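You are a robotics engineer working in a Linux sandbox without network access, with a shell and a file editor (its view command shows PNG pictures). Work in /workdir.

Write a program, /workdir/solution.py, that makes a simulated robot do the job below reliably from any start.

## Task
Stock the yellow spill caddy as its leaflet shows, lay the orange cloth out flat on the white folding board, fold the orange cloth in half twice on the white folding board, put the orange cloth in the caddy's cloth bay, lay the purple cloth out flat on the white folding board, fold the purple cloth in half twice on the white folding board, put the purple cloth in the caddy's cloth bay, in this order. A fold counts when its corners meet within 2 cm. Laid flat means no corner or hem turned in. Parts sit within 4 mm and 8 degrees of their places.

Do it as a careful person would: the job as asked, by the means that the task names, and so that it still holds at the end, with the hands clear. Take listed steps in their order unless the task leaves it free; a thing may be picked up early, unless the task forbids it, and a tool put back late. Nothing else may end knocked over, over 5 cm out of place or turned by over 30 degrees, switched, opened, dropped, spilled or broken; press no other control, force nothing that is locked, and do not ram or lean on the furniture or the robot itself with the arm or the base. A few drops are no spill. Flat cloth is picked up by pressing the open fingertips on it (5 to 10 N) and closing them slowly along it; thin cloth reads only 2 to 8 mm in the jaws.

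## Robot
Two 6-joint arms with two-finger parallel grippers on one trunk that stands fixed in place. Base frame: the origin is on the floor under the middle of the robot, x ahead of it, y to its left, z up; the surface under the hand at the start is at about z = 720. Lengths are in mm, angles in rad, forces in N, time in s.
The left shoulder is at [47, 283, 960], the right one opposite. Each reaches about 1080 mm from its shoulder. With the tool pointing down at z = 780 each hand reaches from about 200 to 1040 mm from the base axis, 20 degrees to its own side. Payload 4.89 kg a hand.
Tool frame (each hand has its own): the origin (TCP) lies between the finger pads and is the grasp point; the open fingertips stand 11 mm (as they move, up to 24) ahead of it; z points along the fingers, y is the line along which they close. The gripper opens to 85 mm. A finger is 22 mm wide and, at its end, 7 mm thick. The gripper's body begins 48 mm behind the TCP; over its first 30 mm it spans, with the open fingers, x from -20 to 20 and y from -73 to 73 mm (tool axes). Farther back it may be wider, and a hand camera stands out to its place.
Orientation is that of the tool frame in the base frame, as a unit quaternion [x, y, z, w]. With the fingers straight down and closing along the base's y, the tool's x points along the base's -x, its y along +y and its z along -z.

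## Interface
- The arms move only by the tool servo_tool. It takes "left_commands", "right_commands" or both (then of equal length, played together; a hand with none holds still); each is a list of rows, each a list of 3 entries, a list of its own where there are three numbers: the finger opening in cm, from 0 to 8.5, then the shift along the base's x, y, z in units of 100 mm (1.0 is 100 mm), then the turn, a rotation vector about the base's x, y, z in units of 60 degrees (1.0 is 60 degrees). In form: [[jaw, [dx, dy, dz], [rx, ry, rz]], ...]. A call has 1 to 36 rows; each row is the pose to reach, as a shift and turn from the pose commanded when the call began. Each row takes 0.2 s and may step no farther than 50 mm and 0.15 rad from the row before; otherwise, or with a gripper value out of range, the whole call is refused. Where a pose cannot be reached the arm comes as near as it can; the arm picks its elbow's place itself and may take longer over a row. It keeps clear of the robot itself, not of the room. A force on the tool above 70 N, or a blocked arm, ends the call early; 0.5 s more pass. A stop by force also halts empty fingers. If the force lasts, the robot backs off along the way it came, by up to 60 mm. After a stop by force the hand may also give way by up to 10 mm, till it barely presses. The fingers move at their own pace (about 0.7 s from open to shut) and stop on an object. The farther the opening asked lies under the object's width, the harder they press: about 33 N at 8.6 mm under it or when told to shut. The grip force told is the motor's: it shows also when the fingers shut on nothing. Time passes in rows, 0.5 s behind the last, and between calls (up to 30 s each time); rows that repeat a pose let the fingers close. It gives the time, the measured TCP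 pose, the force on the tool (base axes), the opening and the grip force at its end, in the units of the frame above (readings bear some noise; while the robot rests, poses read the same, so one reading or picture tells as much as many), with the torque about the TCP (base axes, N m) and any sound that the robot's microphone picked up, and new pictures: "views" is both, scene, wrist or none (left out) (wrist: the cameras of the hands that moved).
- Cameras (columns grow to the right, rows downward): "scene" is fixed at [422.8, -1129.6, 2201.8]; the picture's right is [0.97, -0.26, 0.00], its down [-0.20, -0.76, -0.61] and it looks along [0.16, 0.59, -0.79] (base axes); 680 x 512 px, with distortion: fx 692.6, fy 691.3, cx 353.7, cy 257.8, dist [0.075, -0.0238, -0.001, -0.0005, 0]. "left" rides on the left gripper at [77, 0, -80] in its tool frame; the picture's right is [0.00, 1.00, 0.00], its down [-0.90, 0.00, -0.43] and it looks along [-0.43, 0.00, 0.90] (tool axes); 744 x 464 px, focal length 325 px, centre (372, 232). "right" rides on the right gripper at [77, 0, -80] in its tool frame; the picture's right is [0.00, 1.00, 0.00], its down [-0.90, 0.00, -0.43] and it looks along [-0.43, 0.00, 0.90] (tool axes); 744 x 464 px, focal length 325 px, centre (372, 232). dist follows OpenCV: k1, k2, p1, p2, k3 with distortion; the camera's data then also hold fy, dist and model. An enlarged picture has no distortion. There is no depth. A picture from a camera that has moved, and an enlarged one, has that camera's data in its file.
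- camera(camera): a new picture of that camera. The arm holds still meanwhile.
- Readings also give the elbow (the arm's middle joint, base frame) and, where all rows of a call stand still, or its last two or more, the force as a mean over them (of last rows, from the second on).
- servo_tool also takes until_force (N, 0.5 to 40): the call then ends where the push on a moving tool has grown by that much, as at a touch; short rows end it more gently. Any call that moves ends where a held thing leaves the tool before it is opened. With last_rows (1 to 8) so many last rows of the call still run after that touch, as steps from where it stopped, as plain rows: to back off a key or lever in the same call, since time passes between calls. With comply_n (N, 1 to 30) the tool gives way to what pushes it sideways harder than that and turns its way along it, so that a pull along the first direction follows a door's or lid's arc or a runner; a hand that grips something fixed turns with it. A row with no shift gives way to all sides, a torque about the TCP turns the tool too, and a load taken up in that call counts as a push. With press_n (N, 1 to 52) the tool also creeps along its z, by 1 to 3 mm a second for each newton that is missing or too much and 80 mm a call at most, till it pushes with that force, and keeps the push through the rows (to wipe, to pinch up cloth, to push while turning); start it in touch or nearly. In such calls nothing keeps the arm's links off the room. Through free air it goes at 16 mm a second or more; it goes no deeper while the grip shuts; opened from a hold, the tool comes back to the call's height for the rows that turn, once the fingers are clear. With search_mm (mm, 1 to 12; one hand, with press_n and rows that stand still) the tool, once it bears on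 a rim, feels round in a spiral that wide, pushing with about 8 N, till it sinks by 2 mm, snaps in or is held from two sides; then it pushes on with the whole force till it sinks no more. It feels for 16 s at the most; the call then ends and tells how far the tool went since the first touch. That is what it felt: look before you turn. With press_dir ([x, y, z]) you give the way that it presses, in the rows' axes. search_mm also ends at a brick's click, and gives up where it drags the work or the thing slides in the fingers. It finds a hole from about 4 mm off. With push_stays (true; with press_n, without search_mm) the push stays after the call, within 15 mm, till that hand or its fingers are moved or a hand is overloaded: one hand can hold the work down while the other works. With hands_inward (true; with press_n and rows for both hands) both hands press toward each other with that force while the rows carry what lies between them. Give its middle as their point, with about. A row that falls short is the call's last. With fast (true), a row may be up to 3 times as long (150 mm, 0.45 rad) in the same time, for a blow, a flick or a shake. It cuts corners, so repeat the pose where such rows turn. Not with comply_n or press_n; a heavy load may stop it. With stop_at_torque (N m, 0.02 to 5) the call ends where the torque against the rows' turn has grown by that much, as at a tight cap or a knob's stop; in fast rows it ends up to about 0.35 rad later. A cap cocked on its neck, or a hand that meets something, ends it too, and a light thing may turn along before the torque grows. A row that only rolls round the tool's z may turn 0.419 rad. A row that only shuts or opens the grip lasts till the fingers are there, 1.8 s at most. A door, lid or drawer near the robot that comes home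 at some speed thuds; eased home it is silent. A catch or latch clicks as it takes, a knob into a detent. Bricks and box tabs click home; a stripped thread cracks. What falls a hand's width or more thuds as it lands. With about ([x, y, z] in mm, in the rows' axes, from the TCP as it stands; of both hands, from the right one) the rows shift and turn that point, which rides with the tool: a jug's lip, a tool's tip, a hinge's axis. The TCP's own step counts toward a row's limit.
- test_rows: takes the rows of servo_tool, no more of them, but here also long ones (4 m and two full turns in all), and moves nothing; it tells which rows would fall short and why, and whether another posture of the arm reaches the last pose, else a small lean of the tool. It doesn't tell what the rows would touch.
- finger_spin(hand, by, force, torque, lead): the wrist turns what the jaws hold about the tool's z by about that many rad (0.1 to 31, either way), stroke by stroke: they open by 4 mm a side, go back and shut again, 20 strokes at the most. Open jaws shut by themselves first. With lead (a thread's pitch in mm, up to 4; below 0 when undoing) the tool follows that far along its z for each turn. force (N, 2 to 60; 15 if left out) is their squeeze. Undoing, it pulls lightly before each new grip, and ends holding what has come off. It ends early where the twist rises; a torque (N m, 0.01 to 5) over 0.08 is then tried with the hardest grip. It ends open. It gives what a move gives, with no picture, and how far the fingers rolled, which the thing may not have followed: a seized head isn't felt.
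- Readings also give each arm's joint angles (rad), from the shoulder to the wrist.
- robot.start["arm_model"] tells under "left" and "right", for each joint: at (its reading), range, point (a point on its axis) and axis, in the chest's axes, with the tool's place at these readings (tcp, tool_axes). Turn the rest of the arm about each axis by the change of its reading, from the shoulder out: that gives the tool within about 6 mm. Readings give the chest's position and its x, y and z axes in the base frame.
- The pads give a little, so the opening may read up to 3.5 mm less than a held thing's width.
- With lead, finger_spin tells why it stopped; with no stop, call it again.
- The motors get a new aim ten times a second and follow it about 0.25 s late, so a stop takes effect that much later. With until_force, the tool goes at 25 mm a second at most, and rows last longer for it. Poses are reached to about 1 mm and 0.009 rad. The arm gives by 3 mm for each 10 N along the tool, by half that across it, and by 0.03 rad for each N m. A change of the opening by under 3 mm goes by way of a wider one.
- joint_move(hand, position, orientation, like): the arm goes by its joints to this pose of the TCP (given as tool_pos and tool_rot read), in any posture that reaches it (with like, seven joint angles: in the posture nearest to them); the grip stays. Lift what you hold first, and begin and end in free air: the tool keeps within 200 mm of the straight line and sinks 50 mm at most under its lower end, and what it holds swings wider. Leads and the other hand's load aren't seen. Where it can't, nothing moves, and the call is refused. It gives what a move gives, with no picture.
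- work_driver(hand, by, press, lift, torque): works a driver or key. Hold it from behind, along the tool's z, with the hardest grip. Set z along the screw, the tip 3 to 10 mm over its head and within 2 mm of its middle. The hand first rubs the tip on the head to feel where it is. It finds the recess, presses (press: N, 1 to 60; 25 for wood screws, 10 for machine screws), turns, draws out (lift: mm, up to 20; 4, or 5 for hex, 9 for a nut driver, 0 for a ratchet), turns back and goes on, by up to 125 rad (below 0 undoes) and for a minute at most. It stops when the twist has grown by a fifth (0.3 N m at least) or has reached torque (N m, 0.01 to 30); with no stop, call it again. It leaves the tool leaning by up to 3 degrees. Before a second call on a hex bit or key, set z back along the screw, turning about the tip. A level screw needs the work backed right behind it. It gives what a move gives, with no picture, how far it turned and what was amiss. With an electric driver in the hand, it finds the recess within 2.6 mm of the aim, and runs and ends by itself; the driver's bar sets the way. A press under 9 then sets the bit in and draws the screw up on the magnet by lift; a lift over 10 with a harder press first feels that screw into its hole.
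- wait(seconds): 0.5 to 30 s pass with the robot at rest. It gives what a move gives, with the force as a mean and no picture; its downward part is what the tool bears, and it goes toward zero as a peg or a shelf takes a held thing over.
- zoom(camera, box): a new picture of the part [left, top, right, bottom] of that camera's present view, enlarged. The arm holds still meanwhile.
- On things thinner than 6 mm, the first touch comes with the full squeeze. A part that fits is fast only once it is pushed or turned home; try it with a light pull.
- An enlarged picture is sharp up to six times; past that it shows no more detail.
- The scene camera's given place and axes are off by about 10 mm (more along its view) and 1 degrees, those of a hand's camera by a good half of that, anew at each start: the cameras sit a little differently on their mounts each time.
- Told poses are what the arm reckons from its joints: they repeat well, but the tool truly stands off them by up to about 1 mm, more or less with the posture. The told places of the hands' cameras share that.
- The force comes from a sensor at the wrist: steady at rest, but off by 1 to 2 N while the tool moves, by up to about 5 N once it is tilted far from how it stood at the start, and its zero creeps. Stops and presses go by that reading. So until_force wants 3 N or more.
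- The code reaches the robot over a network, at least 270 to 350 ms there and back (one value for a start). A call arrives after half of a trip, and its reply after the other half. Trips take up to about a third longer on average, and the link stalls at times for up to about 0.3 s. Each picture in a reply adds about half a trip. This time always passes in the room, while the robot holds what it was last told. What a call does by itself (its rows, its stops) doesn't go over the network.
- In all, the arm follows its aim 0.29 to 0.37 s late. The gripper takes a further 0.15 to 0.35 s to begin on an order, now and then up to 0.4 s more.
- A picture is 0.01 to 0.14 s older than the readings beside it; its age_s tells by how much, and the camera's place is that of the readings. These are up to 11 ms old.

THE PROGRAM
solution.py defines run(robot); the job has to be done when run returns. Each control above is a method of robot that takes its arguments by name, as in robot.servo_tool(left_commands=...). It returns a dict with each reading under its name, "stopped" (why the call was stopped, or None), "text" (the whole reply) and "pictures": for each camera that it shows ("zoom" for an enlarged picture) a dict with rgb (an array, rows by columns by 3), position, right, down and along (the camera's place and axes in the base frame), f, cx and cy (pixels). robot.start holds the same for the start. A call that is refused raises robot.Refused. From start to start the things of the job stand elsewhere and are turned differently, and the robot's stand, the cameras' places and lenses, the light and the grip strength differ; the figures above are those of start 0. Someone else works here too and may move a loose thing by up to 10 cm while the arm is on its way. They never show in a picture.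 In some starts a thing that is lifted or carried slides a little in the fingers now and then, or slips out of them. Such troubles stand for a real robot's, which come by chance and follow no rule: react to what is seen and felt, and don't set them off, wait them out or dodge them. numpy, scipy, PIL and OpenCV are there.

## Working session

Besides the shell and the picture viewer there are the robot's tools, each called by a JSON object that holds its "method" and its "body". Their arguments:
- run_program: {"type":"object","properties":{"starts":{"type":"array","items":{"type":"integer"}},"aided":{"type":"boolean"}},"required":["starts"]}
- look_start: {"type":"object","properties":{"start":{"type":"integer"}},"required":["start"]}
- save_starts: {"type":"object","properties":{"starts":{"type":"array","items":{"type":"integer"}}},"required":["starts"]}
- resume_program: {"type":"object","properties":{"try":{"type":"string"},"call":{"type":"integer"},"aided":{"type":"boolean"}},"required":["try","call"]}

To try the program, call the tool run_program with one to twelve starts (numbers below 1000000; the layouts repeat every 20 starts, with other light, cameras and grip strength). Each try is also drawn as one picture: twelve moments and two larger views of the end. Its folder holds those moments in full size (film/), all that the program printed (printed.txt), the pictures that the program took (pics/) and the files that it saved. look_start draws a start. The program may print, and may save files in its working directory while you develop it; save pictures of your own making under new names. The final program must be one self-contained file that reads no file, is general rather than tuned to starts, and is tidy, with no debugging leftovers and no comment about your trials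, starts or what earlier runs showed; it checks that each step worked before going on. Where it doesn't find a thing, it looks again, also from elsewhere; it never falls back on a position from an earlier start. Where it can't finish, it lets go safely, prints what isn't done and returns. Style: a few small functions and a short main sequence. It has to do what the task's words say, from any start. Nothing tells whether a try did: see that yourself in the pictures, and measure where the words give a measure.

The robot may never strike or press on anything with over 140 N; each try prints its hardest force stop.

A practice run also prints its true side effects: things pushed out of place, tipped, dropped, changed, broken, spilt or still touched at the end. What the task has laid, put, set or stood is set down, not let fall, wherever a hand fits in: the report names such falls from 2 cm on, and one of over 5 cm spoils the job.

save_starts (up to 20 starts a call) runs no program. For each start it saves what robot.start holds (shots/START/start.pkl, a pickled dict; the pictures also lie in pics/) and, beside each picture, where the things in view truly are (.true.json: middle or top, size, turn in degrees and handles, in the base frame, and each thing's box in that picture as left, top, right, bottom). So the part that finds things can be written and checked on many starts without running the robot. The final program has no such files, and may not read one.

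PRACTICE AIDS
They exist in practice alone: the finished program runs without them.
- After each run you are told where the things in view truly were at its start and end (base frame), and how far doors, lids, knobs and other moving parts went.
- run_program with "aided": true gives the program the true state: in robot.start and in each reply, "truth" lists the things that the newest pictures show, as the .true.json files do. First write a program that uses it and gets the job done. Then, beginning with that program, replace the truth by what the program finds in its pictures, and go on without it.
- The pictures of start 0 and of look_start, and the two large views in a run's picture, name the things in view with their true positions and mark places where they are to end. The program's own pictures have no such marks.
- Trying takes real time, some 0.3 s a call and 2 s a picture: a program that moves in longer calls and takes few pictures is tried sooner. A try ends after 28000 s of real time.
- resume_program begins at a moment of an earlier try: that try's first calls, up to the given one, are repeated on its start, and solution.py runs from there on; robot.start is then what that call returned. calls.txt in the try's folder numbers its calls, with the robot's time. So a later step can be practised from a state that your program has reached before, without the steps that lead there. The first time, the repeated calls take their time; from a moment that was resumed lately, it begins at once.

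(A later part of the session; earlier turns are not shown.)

```bash
cd /workdir && cat src/b_calib.py src/c_parts.py src/d_stock.py
```

```text
# ---------------------------------------------------------------- board and calibration

def find_board(view):
    """Centre and corners of the white board, or None."""
    plan = Plan(view, view.point([372, 200], BOARD_Z), 400, BOARD_Z, 2.0)
    pale = plan.rgb.min(axis=2)
    mask = cv2.morphologyEx((pale > 0.68 * np.percentile(pale, 92)).astype(np.uint8), cv2.MORPH_OPEN, disc(16))
    for outline in outlines(mask):
        rect = cv2.minAreaRect(plan.xy(outline).astype(np.float32))
        if np.abs(np.array(rect[1]) - BOARD_SIZE).max() < 25:
            return np.array(rect[0]), cv2.boxPoints(rect)
    return None


def find_dot(view, near):
    """Pixel of the board's screw head near this place, or None."""
    plan = Plan(view, near, 26, BOARD_Z, 0.5)
    grey = cv2.GaussianBlur(plan.rgb.mean(axis=2), (0, 0), 1)
    around = cv2.morphologyEx(grey, cv2.MORPH_CLOSE, disc(13))
    dark = 1 - grey / (around + 1e-3)
    for outline in outlines((dark > 0.17) & (around > 0.6 * np.percentile(grey, 80))):
        middle, radius = cv2.minEnclosingCircle(outline)
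        if 5 < radius < 10.5 and cv2.contourArea(outline) > 2.1 * radius ** 2:
            weight = dark * cv2.circle(np.zeros_like(dark), np.int32(np.round(middle)), int(radius + 3), 1, -1)
            m = cv2.moments(np.maximum(weight - 0.06, 0))
            return view.pixel(at(plan.xy([m['m10'] / m['m00'], m['m01'] / m['m00']]), BOARD_Z))
    return None


def fit_mount(views, dots):
    """The mount error that makes all views agree on the board's four screw heads, or None."""
    seen = [(view.picture, i, find_dot(view, dot)) for view in views for i, dot in enumerate(dots)]
    seen = [s for s in seen if s[2] is not None]
    middle = dots.mean(axis=0)
    bearings = heading(dots[0] - middle) + 90 * np.round((heading((dots - middle).T) - heading(dots[0] - middle)) / 90)

    def misses(p):
        places = p[6:9] + [at(DOT_RADIUS * toward(b + p[9]), 0) for b in bearings]
        errors = [View(picture, p[:6]).pixel(places[i]) - pixel for picture, i, pixel in seen]
        return np.r_[np.ravel(errors), p[:3] / 40, p[3:6] / 3, (p[8] - BOARD_Z) / 2]

    fit = least_squares(misses, np.r_[np.zeros(6), middle, BOARD_Z, 0], loss='soft_l1', f_scale=0.4)
    fit = least_squares(misses, fit.x, loss='cauchy', f_scale=0.4)
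    return fit.x[:6] if (np.abs(fit.fun[:-7]) < 0.8).sum() >= 20 else None


def calibrate(arms, hand):
    """Finds the board, and from it the hand camera's mount error and colour cast; gives the board's centre."""
    side = SIDE[hand]
    for spot in ([780, 0], [780, 150 * side], [700, -100 * side], [860, 0]):
        views = [look_at(arms, hand, at(spot, TABLE_Z), 390, -15 * side, -10)]
        board = find_board(views[0])
        if board is None:
            continue
        centre, corners = board
        for yaw, lean in ((-60, 8), (-110, -5), (-20, 20), (35, -10)):
            views.append(look_at(arms, hand, at(centre, BOARD_Z), 350, yaw * side, lean))
        mount = fit_mount(views, centre + 0.93 * (corners - centre))
        if mount is not None:
            arms.mount[hand] = mount
            white = np.median(Plan(views[0], centre, 120, BOARD_Z, 4).rgb.reshape(-1, 3), axis=0)
            arms.gain[hand] = 0.8 / white
            park(arms, hand)
            return find_board(View(views[0].picture, mount))[0]
    raise Failed('the folding board was not found')


# ---------------------------------------------------------------- finding the caddy and the tubes

CADDY_TOP = 750.0
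BAY_Z = 724.0
CADDY_HALF = np.array([165.0, 122.0])
BAY_HALF = np.array([160.0, 86.0])
HOLE_ROW = 88.0
BAY_ROW = -31.0
CAP_HEIGHT = 15.0
LABEL_HALF_ANGLE = 74.0
# In the leaflet's order; hole is the place of its hole along the caddy, shades its range of brightness.
Tube = namedtuple('Tube', 'name radius height hole hue shades')
TUBES = [Tube('granule shaker', 23.5, 105, 130.5, 115, (0.08, 1.2)),
         Tube('degreaser bottle', 19.0, 95, 63.7, 228, (0.1, 1.2)),
         Tube('glove tube', 16.0, 85, 4.0, 178, (0.1, 1.2)),
         Tube('waste bag tube', 13.0, 85, -50.0, None, (-0.1, 0.21)),
         Tube('test strip tube', 10.5, 70, -97.7, 0, (0.14, 1.2)),
         Tube('bag tie tube', 8.5, 75, -140.7, None, (0.13, 0.64))]


class Caddy(namedtuple('Caddy', 'centre yaw')):
    """Pose of the caddy; yaw points along the holes toward the largest."""

    def place(self, along, across):
        return self.centre + along * toward(self.yaw) + across * toward(self.yaw - 90)


def slopes(image, soft, blur=1.0):
    """Two channels of unit arrows toward the brighter side, shorter where the slope is under soft."""
    smooth = cv2.GaussianBlur(image.astype(np.float32), (0, 0), blur)
    arrows = np.dstack(np.gradient(smooth)[::-1])
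    return arrows / np.sqrt((arrows ** 2).sum(axis=2, keepdims=True) + np.float32(soft ** 2))


def match(arrows, shape):
    """For each pixel, how well (up to 1) the arrows fit the edges of a bright shape centred there."""
    edges = np.dstack(np.gradient(cv2.GaussianBlur(shape.astype(np.float32), (0, 0), 0.6))[::-1])
    edges /= np.linalg.norm(edges, axis=2).sum()
    return sum(cv2.filter2D(arrows[..., i], -1, edges[..., i], borderType=cv2.BORDER_CONSTANT) for i in (0, 1))


def round_shape(radius):
    steps = np.arange(-int(radius) - 4, int(radius) + 5)
    return np.clip(radius + 0.5 - np.hypot(*np.meshgrid(steps, steps)), 0, 1)


def peak(score):
    """Value and sub-pixel place (column, row) of the highest score."""
    row, col = np.unravel_index(score[1:-1, 1:-1].argmax(), np.subtract(score.shape, 2))
    patch = score[row:row + 3, col:col + 3]
    shift = [(a - c) / (2 * min(a - 2 * b + c, -1e-9)) for a, b, c in (patch[1], patch[:, 1])]
    return float(patch[1, 1]), np.array([col + 1, row + 1]) + np.clip(shift, -0.5, 0.5)


def yellowness(rgb):
    return np.maximum(np.minimum(rgb[..., 0], 1.5 * rgb[..., 1]) - rgb[..., 2], 0)


def colour_likeness(rgb, hue, shades):
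    """From 0 to 1: how like this hue (None for black, grey and white) and range of brightness."""
    bright = rgb.max(axis=-1)
    like = ramp(bright, shades[0] - 0.04, shades[0] + 0.04) * ramp(bright, shades[1] + 0.04, shades[1] - 0.04)
    if hue is None:
        greenish = (rgb[..., 1] - rgb[..., 0]) / (bright + 0.15)
        return like * ramp(greenish, 0.11, 0.06) * ramp(np.ptp(rgb, axis=-1) / (bright + 0.15), 0.4, 0.28)
    hsv = cv2.cvtColor(rgb.astype(np.float32), cv2.COLOR_RGB2HSV)
    return like * ramp(hsv[..., 1], 0.32, 0.5) * ramp(np.abs(wrap(hsv[..., 0] - hue)), 35, 23)


def caddy_shape(yaw, scale):
    """The caddy's top face as a plan shows it."""
    steps = np.arange(-int(212 / scale), int(212 / scale) + 1) * scale
    grid = np.dstack(np.meshgrid(steps, steps))
    along, across = grid @ toward(yaw), grid @ toward(yaw - 90)
    depth = np.minimum(CADDY_HALF[0] - np.abs(along), CADDY_HALF[1] - np.abs(across))
    depth = np.minimum(depth, np.maximum(np.abs(along) - BAY_HALF[0], np.abs(across - BAY_ROW) - BAY_HALF[1]))
    for tube in TUBES:
        depth = np.minimum(depth, np.hypot(along - tube.hole, across - HOLE_ROW) - tube.radius - 1.5)
    return np.clip(depth / scale + 0.5, 0, 1)


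def find_caddy(view, caddy, spread=180, least=0.4):
    """The caddy's pose, turned from the given one by spread at most, or None."""
    for scale, half, turns in ((3.0, 330, np.arange(-spread, spread + 1, 3)), (1.5, 225, np.arange(-2, 2.1, 0.4))):
        plan = Plan(view, caddy.centre, half, CADDY_TOP, scale)
        arrows = slopes(yellowness(plan.rgb), 0.015, 0.7)
        score, spot, yaw = max(((*peak(match(arrows, caddy_shape(yaw, scale))), yaw) for yaw in caddy.yaw + turns),
                               key=lambda found: found[0])
        caddy = Caddy(plan.xy(spot), yaw)
    DEBUG['caddy'] = score
    return caddy if score > least else None


def find_hole(view, tube, near):
    """Centre of the tube's empty hole, if it shows within a few mm of this place; else None."""
    plan = Plan(view, near, tube.radius + 12, CADDY_TOP - 1.5, 0.4)
    score, spot = peak(-match(slopes(yellowness(plan.rgb), 0.012, 1.5), round_shape((tube.radius + 1.2) / 0.4)))
    DEBUG['hole'] = score
    return plan.xy(spot) if score > 0.5 and np.linalg.norm(plan.xy(spot) - near) < 6 else None


def tube_wall(view, tube, xy, bearings, heights):
    """The tube's wall unrolled: a row a height, a column a bearing."""
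    angle, z = np.meshgrid(np.radians(bearings), heights)
    return view.sample(np.dstack([xy[0] + tube.radius * np.cos(angle), xy[1] + tube.radius * np.sin(angle), z]))


def find_tube(view, tube, near, half, foot=TABLE_Z):
    """Where the tube stands upright within half of this place, or None."""
    scale = 0.5 if half < 80 else 1.0
    plan = Plan(view, near, half + tube.radius, foot + tube.height, scale)
    pale = plan.rgb.min(axis=2)
    inner = round_shape(0.8 * tube.radius / scale)
    white = cv2.filter2D(np.clip(pale / 0.55, 0, 1), -1, inner / inner.sum())
    scores = match(slopes(pale, 0.012 * scale, 0.7 / scale), round_shape((tube.radius - 0.8) / scale)) * white ** 2
    found = []
    for _ in range(3):
        score, spot = peak(scores)
        xy = plan.xy(spot)
        cv2.circle(scores, np.int32(spot), int(tube.radius / scale), 0, -1)
        wall = tube_wall(view, tube, xy, heading(view.centre[:2] - xy) + np.arange(-30, 31, 10),
                         foot + tube.height - CAP_HEIGHT - np.arange(3, 9))
        found.append((score - 0.3 + 0.3 * colour_likeness(wall, tube.hue, tube.shades).mean(), xy))
    DEBUG['tube'] = found
    score, xy = max(found, key=lambda f: f[0])
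    return xy if score > 0.55 else None


def find_label(view, tube, xy, foot):
    """The bearing that the tube's label faces."""
    bearings = heading(view.centre[:2] - xy) + np.arange(-62, 63)
    rows = tube_wall(view, tube, xy, bearings, foot + np.arange(35, tube.height - 26, 0.5))
    pale = cv2.GaussianBlur(np.percentile(rows.min(axis=2), 80, axis=0)[None], (0, 0), 2)[0]
    rise = np.log((pale[12:] + 0.1) / (pale[:-12] + 0.1))
    edge = np.abs(rise).argmax()
    DEBUG['label'] = rise[edge]
    if abs(rise[edge]) < 0.2:
        return bearings[62] + (0 if pale.mean() > 0.3 else 180)
    return bearings[edge + 6] + np.sign(rise[edge]) * LABEL_HALF_ANGLE


def likeness(view, tube):
    """For each pixel: how like the tube's body it is, how like its cap, either, and whether it shows."""
    rgb = cv2.GaussianBlur(view.picture['rgb'] * view.gain / 255, (0, 0), 0.7)
    body = colour_likeness(rgb, tube.hue, tube.shades)
    cap = colour_likeness(rgb, None, (0.4, 2)) * (1 - 0.6 * body)
    shown = view.shows(np.dstack(np.meshgrid(np.arange(rgb.shape[1]), np.arange(rgb.shape[0]))))
    maps = np.dstack([body, cap, np.maximum(body, cap)]) - 0.5
    return cv2.GaussianBlur(maps * shown[..., None], (0, 0), 1)


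def tube_ends(tube, guesses):
    """Foot and axis for rows of (x, y of the middle, lowest z, bearing, rise)."""
    bearing, rise = np.radians(guesses[:, 3:].T)
    axis = np.c_[np.cos(bearing) * np.cos(rise), np.sin(bearing) * np.cos(rise), np.sin(rise)]
    z = guesses[:, 2] + tube.radius * np.abs(np.cos(rise)) + tube.height / 2 * np.abs(np.sin(rise))
    return np.c_[guesses[:, :2], z] - axis * tube.height / 2, axis


def pose_scores(view, maps, tube, guesses):
    """How well each guess puts the tube's colours inside its outline and other colours outside."""
    foot, axis = tube_ends(tube, guesses)
    sight = view.centre - foot - axis * tube.height / 2
    side = np.cross(axis, sight)
    side /= np.linalg.norm(side, axis=1, keepdims=True)
    front = np.cross(side, axis)
    rim = front * np.sign((axis * sight).sum(axis=1, keepdims=True))
    r, h = tube.radius, tube.height

    def fit(points, kind):
        col, row = np.round(view.pixel(points)).astype(int).T
        return maps[row.clip(0, maps.shape[0] - 1), col.clip(0, maps.shape[1] - 1), kind]

    total = 0
    stations = [(2, 0), (14, 0), (28, 0), (h / 2, 2), (h - 23, 0), (h - 18, 0), (h - 12, 1), (h - 3, 1)]
    for along, kind in stations:
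        middle = foot + axis * along
        total += sum(fit(middle + r * (s * side + np.sqrt(1 - s * s) * front), kind) for s in (-0.8, 0, 0.8))
        total -= sum(fit(middle + (r + 2.5) * s * side, kind % 2) for s in (-1, 1))
    total -= 3 * fit(foot - 2.5 * axis + (r + 1) * rim, 0) + 3 * fit(foot + (h + 2.5) * axis - (r + 1) * rim, 1)
    total += 3 * fit(foot + (h - 1) * axis - (r - 2) * rim * (rim * front).sum(axis=1, keepdims=True).clip(0), 1)
    return total / 24.5


def fit_tube(views, tube, near, spread):
    """The score (up to 1) and the row (see tube_ends) that best explain the views, however the tube lies."""
    rng = np.random.default_rng(0)
    maps = [likeness(view, tube) for view in views]

    def scores(guesses):
        guesses[:, 2] = guesses[:, 2].clip(TABLE_Z, CADDY_TOP)
        guesses[:, 4] = guesses[:, 4].clip(-90, 90)
        return np.mean([pose_scores(v, m, tube, guesses) for v, m in zip(views, maps)], axis=0)

    count = 60000
    guesses = np.c_[near[:2] + rng.uniform(-spread, spread, (count, 2)),
                    rng.choice([TABLE_Z, BAY_Z, CADDY_TOP], count, p=[0.45, 0.45, 0.1]),
                    rng.uniform(-180, 180, count), rng.choice([-30, 0, 0, 0, 0, 25, 50, 90], count)]
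    guesses = guesses[np.argsort(-scores(guesses))[:60]]
    for size in np.geomspace(1, 0.04, 36):
        tries = guesses[:, None] + rng.normal(size=(len(guesses), 60, 5)) * size * [8, 8, 5, 25, 20]
        tries[:, 0] = guesses
        marks = scores(tries.reshape(-1, 5)).reshape(len(guesses), -1)
        guesses = tries[np.arange(len(guesses)), marks.argmax(axis=1)]
    return marks.max(), guesses[marks.max(axis=1).argmax()]
DEBUG = {}


# ---------------------------------------------------------------- stocking the caddy

# How a tube lies: the middle of its cap's top, and the bearing and rise of its axis toward the cap.
Lie = namedtuple('Lie', 'top bearing rise')
# How the hand holds a tube: its lean from the axis, and the TCP's place under the top and beside the axis.
Grip = namedtuple('Grip', 'lean depth aside')
# The caddy, and where the other tubes stand (None if that is not known).
Scene = namedtuple('Scene', 'caddy others')


def hand_pose(lie, grip):
    frame = spin(lie.bearing) * Rot.from_euler('y', 90 - lie.rise, degrees=True)
    return lie.top + frame.apply([-grip.aside, 0, -grip.depth]), frame * ori(0, grip.lean)


def in_hole(tube, hole, yaw, lift=0.0):
    return Lie(at(hole, BAY_Z + tube.height + lift), yaw, 90)


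def ground(points, scene, margin=2.0):
    """Height of whatever is under these points."""
    offset = points[..., :2] - scene.caddy.centre
    along, across = offset @ toward(scene.caddy.yaw), offset @ toward(scene.caddy.yaw - 90)
    z = np.where((np.abs(along) < CADDY_HALF[0] + margin) & (np.abs(across) < CADDY_HALF[1] + margin), CADDY_TOP, TABLE_Z)
    z = np.where((np.abs(along) < BAY_HALF[0] - margin) & (np.abs(across - BAY_ROW) < BAY_HALF[1] - margin), BAY_Z, z)
    for tube, xy in scene.others.items():
        if xy is not None:
            z = np.where(np.linalg.norm(points[..., :2] - xy, axis=-1) < tube.radius + margin + 2, BAY_Z + tube.height, z)
    return z


def clearance(pos, rot, jaw, scene):
    """The least height of the hand over what is under it."""
    tip, half = tip_length(jaw), jaw / 2
    finger = [(11, half, tip), (11, half + 7, tip), (11, half + 13, tip - 7), (11, half + 13, tip - 38),
              (14, half + 33, tip - 46), (18, 70, -65), (38, 20, -100)]
    edge = np.vstack([np.linspace(a, b, 5) for a, b in zip(finger, finger[1:])])
    boxes = [(x, y, z) for x, z in ((70, -95), (88, -83), (98, -104), (-52, -83), (-52, -121)) for y in (-20, 0, 20)]
    points = pos + rot.apply(np.vstack([edge * [x, y, 1] for x in (-1, -0.5, 0, 0.5, 1) for y in (-1, 1)] + [boxes]))
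    return (points[:, 2] - ground(points, scene)).min()


def locate_caddy(arms):
    for spot, yaw in (([820, -420], -80), ([820, -420], 0), ([780, -520], -40), ([800, -250], -30)):
        view = look_at(arms, 'right', at(spot, CADDY_TOP), 350, yaw, -12)
        caddy = find_caddy(view, Caddy(np.array(spot, float), 0.0))
        if caddy is not None:
            return caddy
    raise Failed('the caddy was not found')


def survey(arms, tube, caddy):
    """Looks over the tubes and the caddy; gives the scene and where this tube seems to stand."""
    spot = np.array([800, -240])
    view = look_at(arms, 'right', at(spot, 780), 320, -90, -5)
    caddy = find_caddy(view, caddy, 6) or locate_caddy(arms)
    turn = TUBES.index(tube)
    others = {other: caddy.place(other.hole, HOLE_ROW) for other in TUBES[:turn]}
    others.update({other: find_tube(view, other, spot, 300) for other in TUBES[turn:]})
    print('   survey', caddy, round(DEBUG['caddy'], 2), list(others.values())[turn:])
    return Scene(caddy, others), others.pop(tube)


def inspect(arms, tube, xy, foot):
    """The tube's top and its label's bearing, if a close look shows it upright at this place; else None."""
    view = look_at(arms, 'right', at(xy, foot + tube.height - 20), 220, -60, 10)
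    seen = find_tube(view, tube, xy, 15, foot)
    print('   inspect', seen, round(DEBUG['tube'][0][0], 2))
    if seen is None or np.linalg.norm(seen - xy) > 4.5:
        return None
    return at(seen, foot + tube.height), find_label(view, tube, seen, foot)


def search_tube(arms, tube, near):
    """Finds how the tube lies or stands, looking at this place first and then all over the table."""
    for spot in (near, [800, -280], [700, -500], [920, -500], [700, -100], [900, -100]):
        views = [look_at(arms, 'right', at(spot, TABLE_Z) + 25 * at(toward(yaw), 0), 330, yaw, -8) for yaw in (-70, 30)]
        score, guess = fit_tube(views, tube, np.array(spot), 170)
        print('   search', spot, round(score, 2), guess)
        if score < 0.3:
            continue
        views = [look_at(arms, 'right', at(guess, 750), 250, yaw, 8) for yaw in (55, -5, -65)]
        score, guess = fit_tube(views, tube, guess, 25)
        print('   closer', round(score, 2), guess)
        if score > 0.5:
            guess[4] = 90 if guess[4] > 82 else 0 if abs(guess[4]) < 4 else guess[4]
            foot, axis = tube_ends(tube, guess[None])
            return Lie((foot + tube.height * axis)[0], *guess[3:])
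    raise Failed(f'the {tube.name} was not found')


def close_on(arms, tube, pos, rot, jaw, careful=False):
    """Comes down on the tube with open fingers and grips it."""
    arms.go({'right': [(pos + 45 * UP, rot, jaw)]}, step=30)
    if arms.go({'right': (pos, rot, jaw)}, step=22, hold=1, **({'until_force': 10} if careful else {})):
        raise Failed(f'the fingers met something at the {tube.name}')
    arms.go({'right': (pos, rot, 0)}, hold=1)
    show(arms, '   gripped')
    if abs(arms.width('right') + 1 - 2 * tube.radius) > 3:
        raise Failed(f'the {tube.name} was not gripped')


def grip_upright(arms, tube, top, label, scene):
    """Grips a standing tube by its cap; gives the grip and the yaw in the hole that best sets the label."""
    row, jaw = scene.caddy.yaw, 2 * tube.radius + 18
    hole, turn = scene.caddy.place(tube.hole, HOLE_ROW), wrap(row + 180 - label)
    options = []
    for yaw in range(-70, 71, 5):
        hole_yaw = row + np.clip(wrap(yaw - row) + turn, -35, 35)
        grips = (Grip(lean, 8, 0) for lean in range(0, 45, 4))
        grip = next((g for g in grips if all(in_reach('right', *hand_pose(lie, g)) for lie in (
            Lie(top + [6, 0, 112], yaw, 90), in_hole(tube, hole + [6, 0], hole_yaw, 108)))), None)
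        if grip is not None:
            tight = max(0, 3 - clearance(*hand_pose(Lie(top, yaw, 90), grip), jaw, scene))
            options.append((abs(wrap(yaw + turn - hole_yaw)) + 0.5 * grip.lean + 0.1 * abs(yaw) + 10 * tight, yaw, hole_yaw, grip))
    if not options:
        raise Failed(f'the {tube.name} or its hole is out of reach')
    _, yaw, hole_yaw, grip = min(options)
    arms.go({'right': (at(top, max(top[2] + 50, SAFE_Z - 15)), ori(yaw, grip.lean), jaw + 12)}, hold=1)
    xy = find_tube(arms.look('right'), tube, top, 8, top[2] - tube.height)
    if xy is None:
        raise Failed(f'the {tube.name} is no longer there')
    print('   upright', xy, 'label', round(wrap(label - 270)), 'yaws', yaw, round(hole_yaw), grip, round(min(options)[0]))
    close_on(arms, tube, *hand_pose(Lie(at(xy, top[2]), yaw, 90), grip), jaw)
    return grip, hole_yaw


def roll_clear(arms, tube, lie, scene):
    """Rolls a lying tube away from the wall beside it with the shut fingertips."""
    middle = lie.top - tube.height / 2 * (spin(lie.bearing) * Rot.from_euler('y', -lie.rise, degrees=True)).apply([1, 0, 0])
    away = min((lie.bearing + 90, lie.bearing - 90), key=lambda a: ground(
        middle[:2] + np.arange(tube.radius, tube.radius + 60)[:, None] * toward(a), scene, 0).mean())
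    rot = ori(wrap(away, 180))
    starts = [middle + at(back * toward(away), tube.radius + 22) for back in range(-7, 10)]
    start = max(starts, key=lambda pos: min(0, clearance(pos, rot, 0, scene)))
    arms.go({'right': [(at(start, SAFE_Z), rot, 0), (start + 14 * UP, rot, 0)]})
    arms.go({'right': (start - 6 * UP, rot, 0)}, step=3, until_force=3)
    show(arms, '   rolling')
    end = arms.pos['right'] + at(45 * toward(away), -0.5)
    arms.go({'right': [(end, rot, 0)]}, step=7)
    arms.go({'right': (at(end, SAFE_Z), rot, 85)})


def grip_fallen(arms, tube, lie, scene):
    """Grips a lying tube, if it can then be stood up by its cap and else by its middle; None if it is boxed in."""
    jaw, options = min(85, 2 * tube.radius + 16), []
    for tilt, turn, aside, shift in product((-45, -30, -15, 0, 15, 30), (0, -8, 8), range(0, 19, 2), (0, -5, 5)):
        lean = 90 - lie.rise + tilt
        for depth in (10,) if lean <= 50 else (tube.height / 2, 15, tube.height - 15):
            grip, spot = Grip(lean, depth, aside), lie._replace(bearing=lie.bearing + turn)
            pos, rot = hand_pose(lie, grip)[0] + at(shift * toward(lie.bearing + 90), 0), hand_pose(spot, grip)[1]
            cost = (lean > 50) * (40 + abs(tilt)) + abs(lean - 40) / 4 + 3 * abs(turn) + aside + abs(shift) + abs(depth - 40) / 4
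            options.append((cost, grip, pos, rot))
    for _, grip, pos, rot in sorted(options, key=lambda option: option[0]):
        if (grip.lean >= 0 and clearance(pos, rot, jaw, scene) > 0.5
                and in_reach('right', pos, rot) and in_reach('right', pos + 60 * UP, rot)):
            print('   fallen', lie, grip, pos)
            arms.go({'right': (at(pos, SAFE_Z + 15), rot, jaw)})
            close_on(arms, tube, pos, rot, jaw, careful=True)
            return grip
    return None


def lay_in_bay(arms, tube, grip, caddy):
    """Lays the held tube down in the empty bay, the cap toward the robot."""
    bearing = min(caddy.yaw + 150, 160)
    top = at(caddy.place(-40, BAY_ROW) + tube.height / 2 * toward(bearing), BAY_Z + tube.radius)
    pos, rot = hand_pose(Lie(top, bearing, 0), grip)
    arms.go({'right': [(at(arms.pos['right'], SAFE_Z + 15), None, None), (at(pos, SAFE_Z + 15), rot, None),
                       (pos + 22 * UP, rot, None)]}, step=30)
    arms.go({'right': (pos - 6 * UP, rot, None)}, step=5, until_force=4)
    release(arms, tube)
    return top


def release(arms, tube):
    arms.go({'right': (None, None, 2 * tube.radius + 16)}, hold=2)
    arms.go({'right': (at(arms.pos['right'], max(SAFE_Z + 10, arms.pos['right'][2])), None, None)}, step=30)


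def carry_to_hole(arms, tube, grip, yaw, scene):
    """Carries the held tube, low if the way is free, and sights its hole; gives the caddy and the hole."""
    caddy, start = scene.caddy, arms.pos['right']
    beside = caddy.place(tube.hole - 30, HOLE_ROW - 62)
    way = np.linspace(start[:2], beside, 60)
    free = grip.lean < 28 and grip.aside == 0 and all(
        xy is not None and np.linalg.norm(way - xy, axis=1).min() > tube.radius + other.radius + 14
        for other, xy in scene.others.items())
    pos, rot = hand_pose(in_hole(tube, beside, yaw, 46 if free else 108), grip)
    arms.go({'right': [(at(start, max(pos[2], start[2] + 20)), None, None), (pos, rot, None)]}, step=30, hold=1)
    for _ in range(3):
        hole = find_hole(arms.look('right'), tube, caddy.place(tube.hole, HOLE_ROW))
        print('   hole', 'low' if free else 'high', caddy.place(tube.hole, HOLE_ROW), hole, round(DEBUG['hole'], 2))
        if hole is not None:
            return caddy, hole
        arms.go({'right': (at(arms.pos['right'], 960), None, None)})
        caddy = locate_caddy(arms)
        beside = caddy.place(tube.hole - 40, HOLE_ROW - 75)
        arms.go({'right': (*hand_pose(in_hole(tube, beside, yaw, 108), grip), None)}, hold=1)
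    raise Failed(f'the hole for the {tube.name} was not found')


def push_home(arms, tube, grip, yaw, hole):
    """Lowers the held tube into its hole, feeling for it if the tube lands on the rim, and lets go."""
    seat, rot = hand_pose(in_hole(tube, hole, yaw), grip)
    arms.go({'right': [(at(seat, arms.pos['right'][2]), rot, None),
                       (at(seat, min(arms.pos['right'][2], seat[2] + 46)), rot, None)]}, step=25, hold=1)
    arms.go({'right': (seat - 10 * UP, rot, None)}, step=5, until_force=8)
    show(arms, '   down %.1f' % (arms.pos['right'][2] - seat[2]))
    if arms.pos['right'][2] > seat[2] + 6:
        arms.go({'right': (None, None, None)}, hold=3, press_n=10, press_dir=[0, 0, -1], search_mm=7)
        show(arms, '   search %.1f' % (arms.pos['right'][2] - seat[2]))
    if arms.pos['right'][2] > seat[2] + 18:
        raise Failed(f'the {tube.name} did not go into its hole')
    release(arms, tube)


def set_label(arms, tube, hole, scene):
    """Checks that the tube stands in its hole, and turns it there till its label faces as on the leaflet."""
    for _ in range(5):
        found = inspect(arms, tube, hole, BAY_Z)
        if found is None:
            raise Failed(f'the {tube.name} is not in its hole')
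        print('   label off', round(wrap(scene.caddy.yaw + 180 - found[1])), found[0][:2] - hole)
        if abs(wrap(scene.caddy.yaw + 180 - found[1])) < 6:
            return
        grip, yaw = grip_upright(arms, tube, *found, scene)
        arms.go({'right': (arms.pos['right'] + 3 * UP, ori(yaw, grip.lean), None)}, hold=1)
        arms.go({'right': (arms.pos['right'] - 8 * UP, None, None)}, step=4, until_force=6)
        release(arms, tube)


def put_down(arms, tube, grip, caddy):
    """Ends a failed attempt: a tube that is still held is stood in the bay, and the hand goes up."""
    if grip is not None and grip.lean <= 50 and arms.jaw['right'] == 0 and arms.width('right') > 2 * tube.radius - 4:
        pos, rot = hand_pose(in_hole(tube, caddy.place(0, BAY_ROW), caddy.yaw), grip)
        high = max(arms.pos['right'][2], pos[2] + 108)
        arms.go({'right': [(at(arms.pos['right'], high), None, None), (at(pos, high), rot, None), (pos + 40 * UP, rot, None)]})
        arms.go({'right': (pos - 15 * UP, rot, None)}, step=5, until_force=5)
    release(arms, tube)


def stock_tube(arms, tube, caddy):
    """Brings one tube into its hole, from wherever it stands or has fallen; gives the caddy's pose."""
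    last_seen = None
    for _ in range(9):
        grip = None
        try:
            scene, xy = survey(arms, tube, caddy)
            caddy, hole = scene.caddy, scene.caddy.place(tube.hole, HOLE_ROW)
            found = None if xy is None else inspect(arms, tube, xy, float(ground(xy, scene, 0)))
            if found is None:
                lie = search_tube(arms, tube, next(p[:2] for p in (last_seen, xy, caddy.centre) if p is not None))
                last_seen = lie.top
                found = inspect(arms, tube, lie.top[:2], lie.top[2] - tube.height) if lie.rise == 90 else None
            if found is not None and np.linalg.norm(found[0][:2] - hole) < 5 and found[0][2] < BAY_Z + tube.height + 8:
                hole = found[0][:2]
            else:
                grip, yaw = grip_upright(arms, tube, *found, scene) if found else (grip_fallen(arms, tube, lie, scene), caddy.yaw)
                if grip is None:
                    roll_clear(arms, tube, lie, scene)
                    continue
                if grip.lean > 50:
                    last_seen = lay_in_bay(arms, tube, grip, caddy)
                    continue
                caddy, hole = carry_to_hole(arms, tube, grip, yaw, scene)
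                push_home(arms, tube, grip, yaw, hole)
            set_label(arms, tube, hole, scene._replace(caddy=caddy))
            return caddy
        except Failed as trouble:
            print('TROUBLE', tube.name, trouble, arms.pos['right'], arms.reply['time'])
            last_seen = arms.pos['right']
            put_down(arms, tube, grip, caddy)
    raise Failed(f'the {tube.name} is not in its hole')


def stock_caddy(arms):
    caddy = locate_caddy(arms)
    for tube in TUBES:
        caddy = stock_tube(arms, tube, caddy)
    park(arms, 'right')
```

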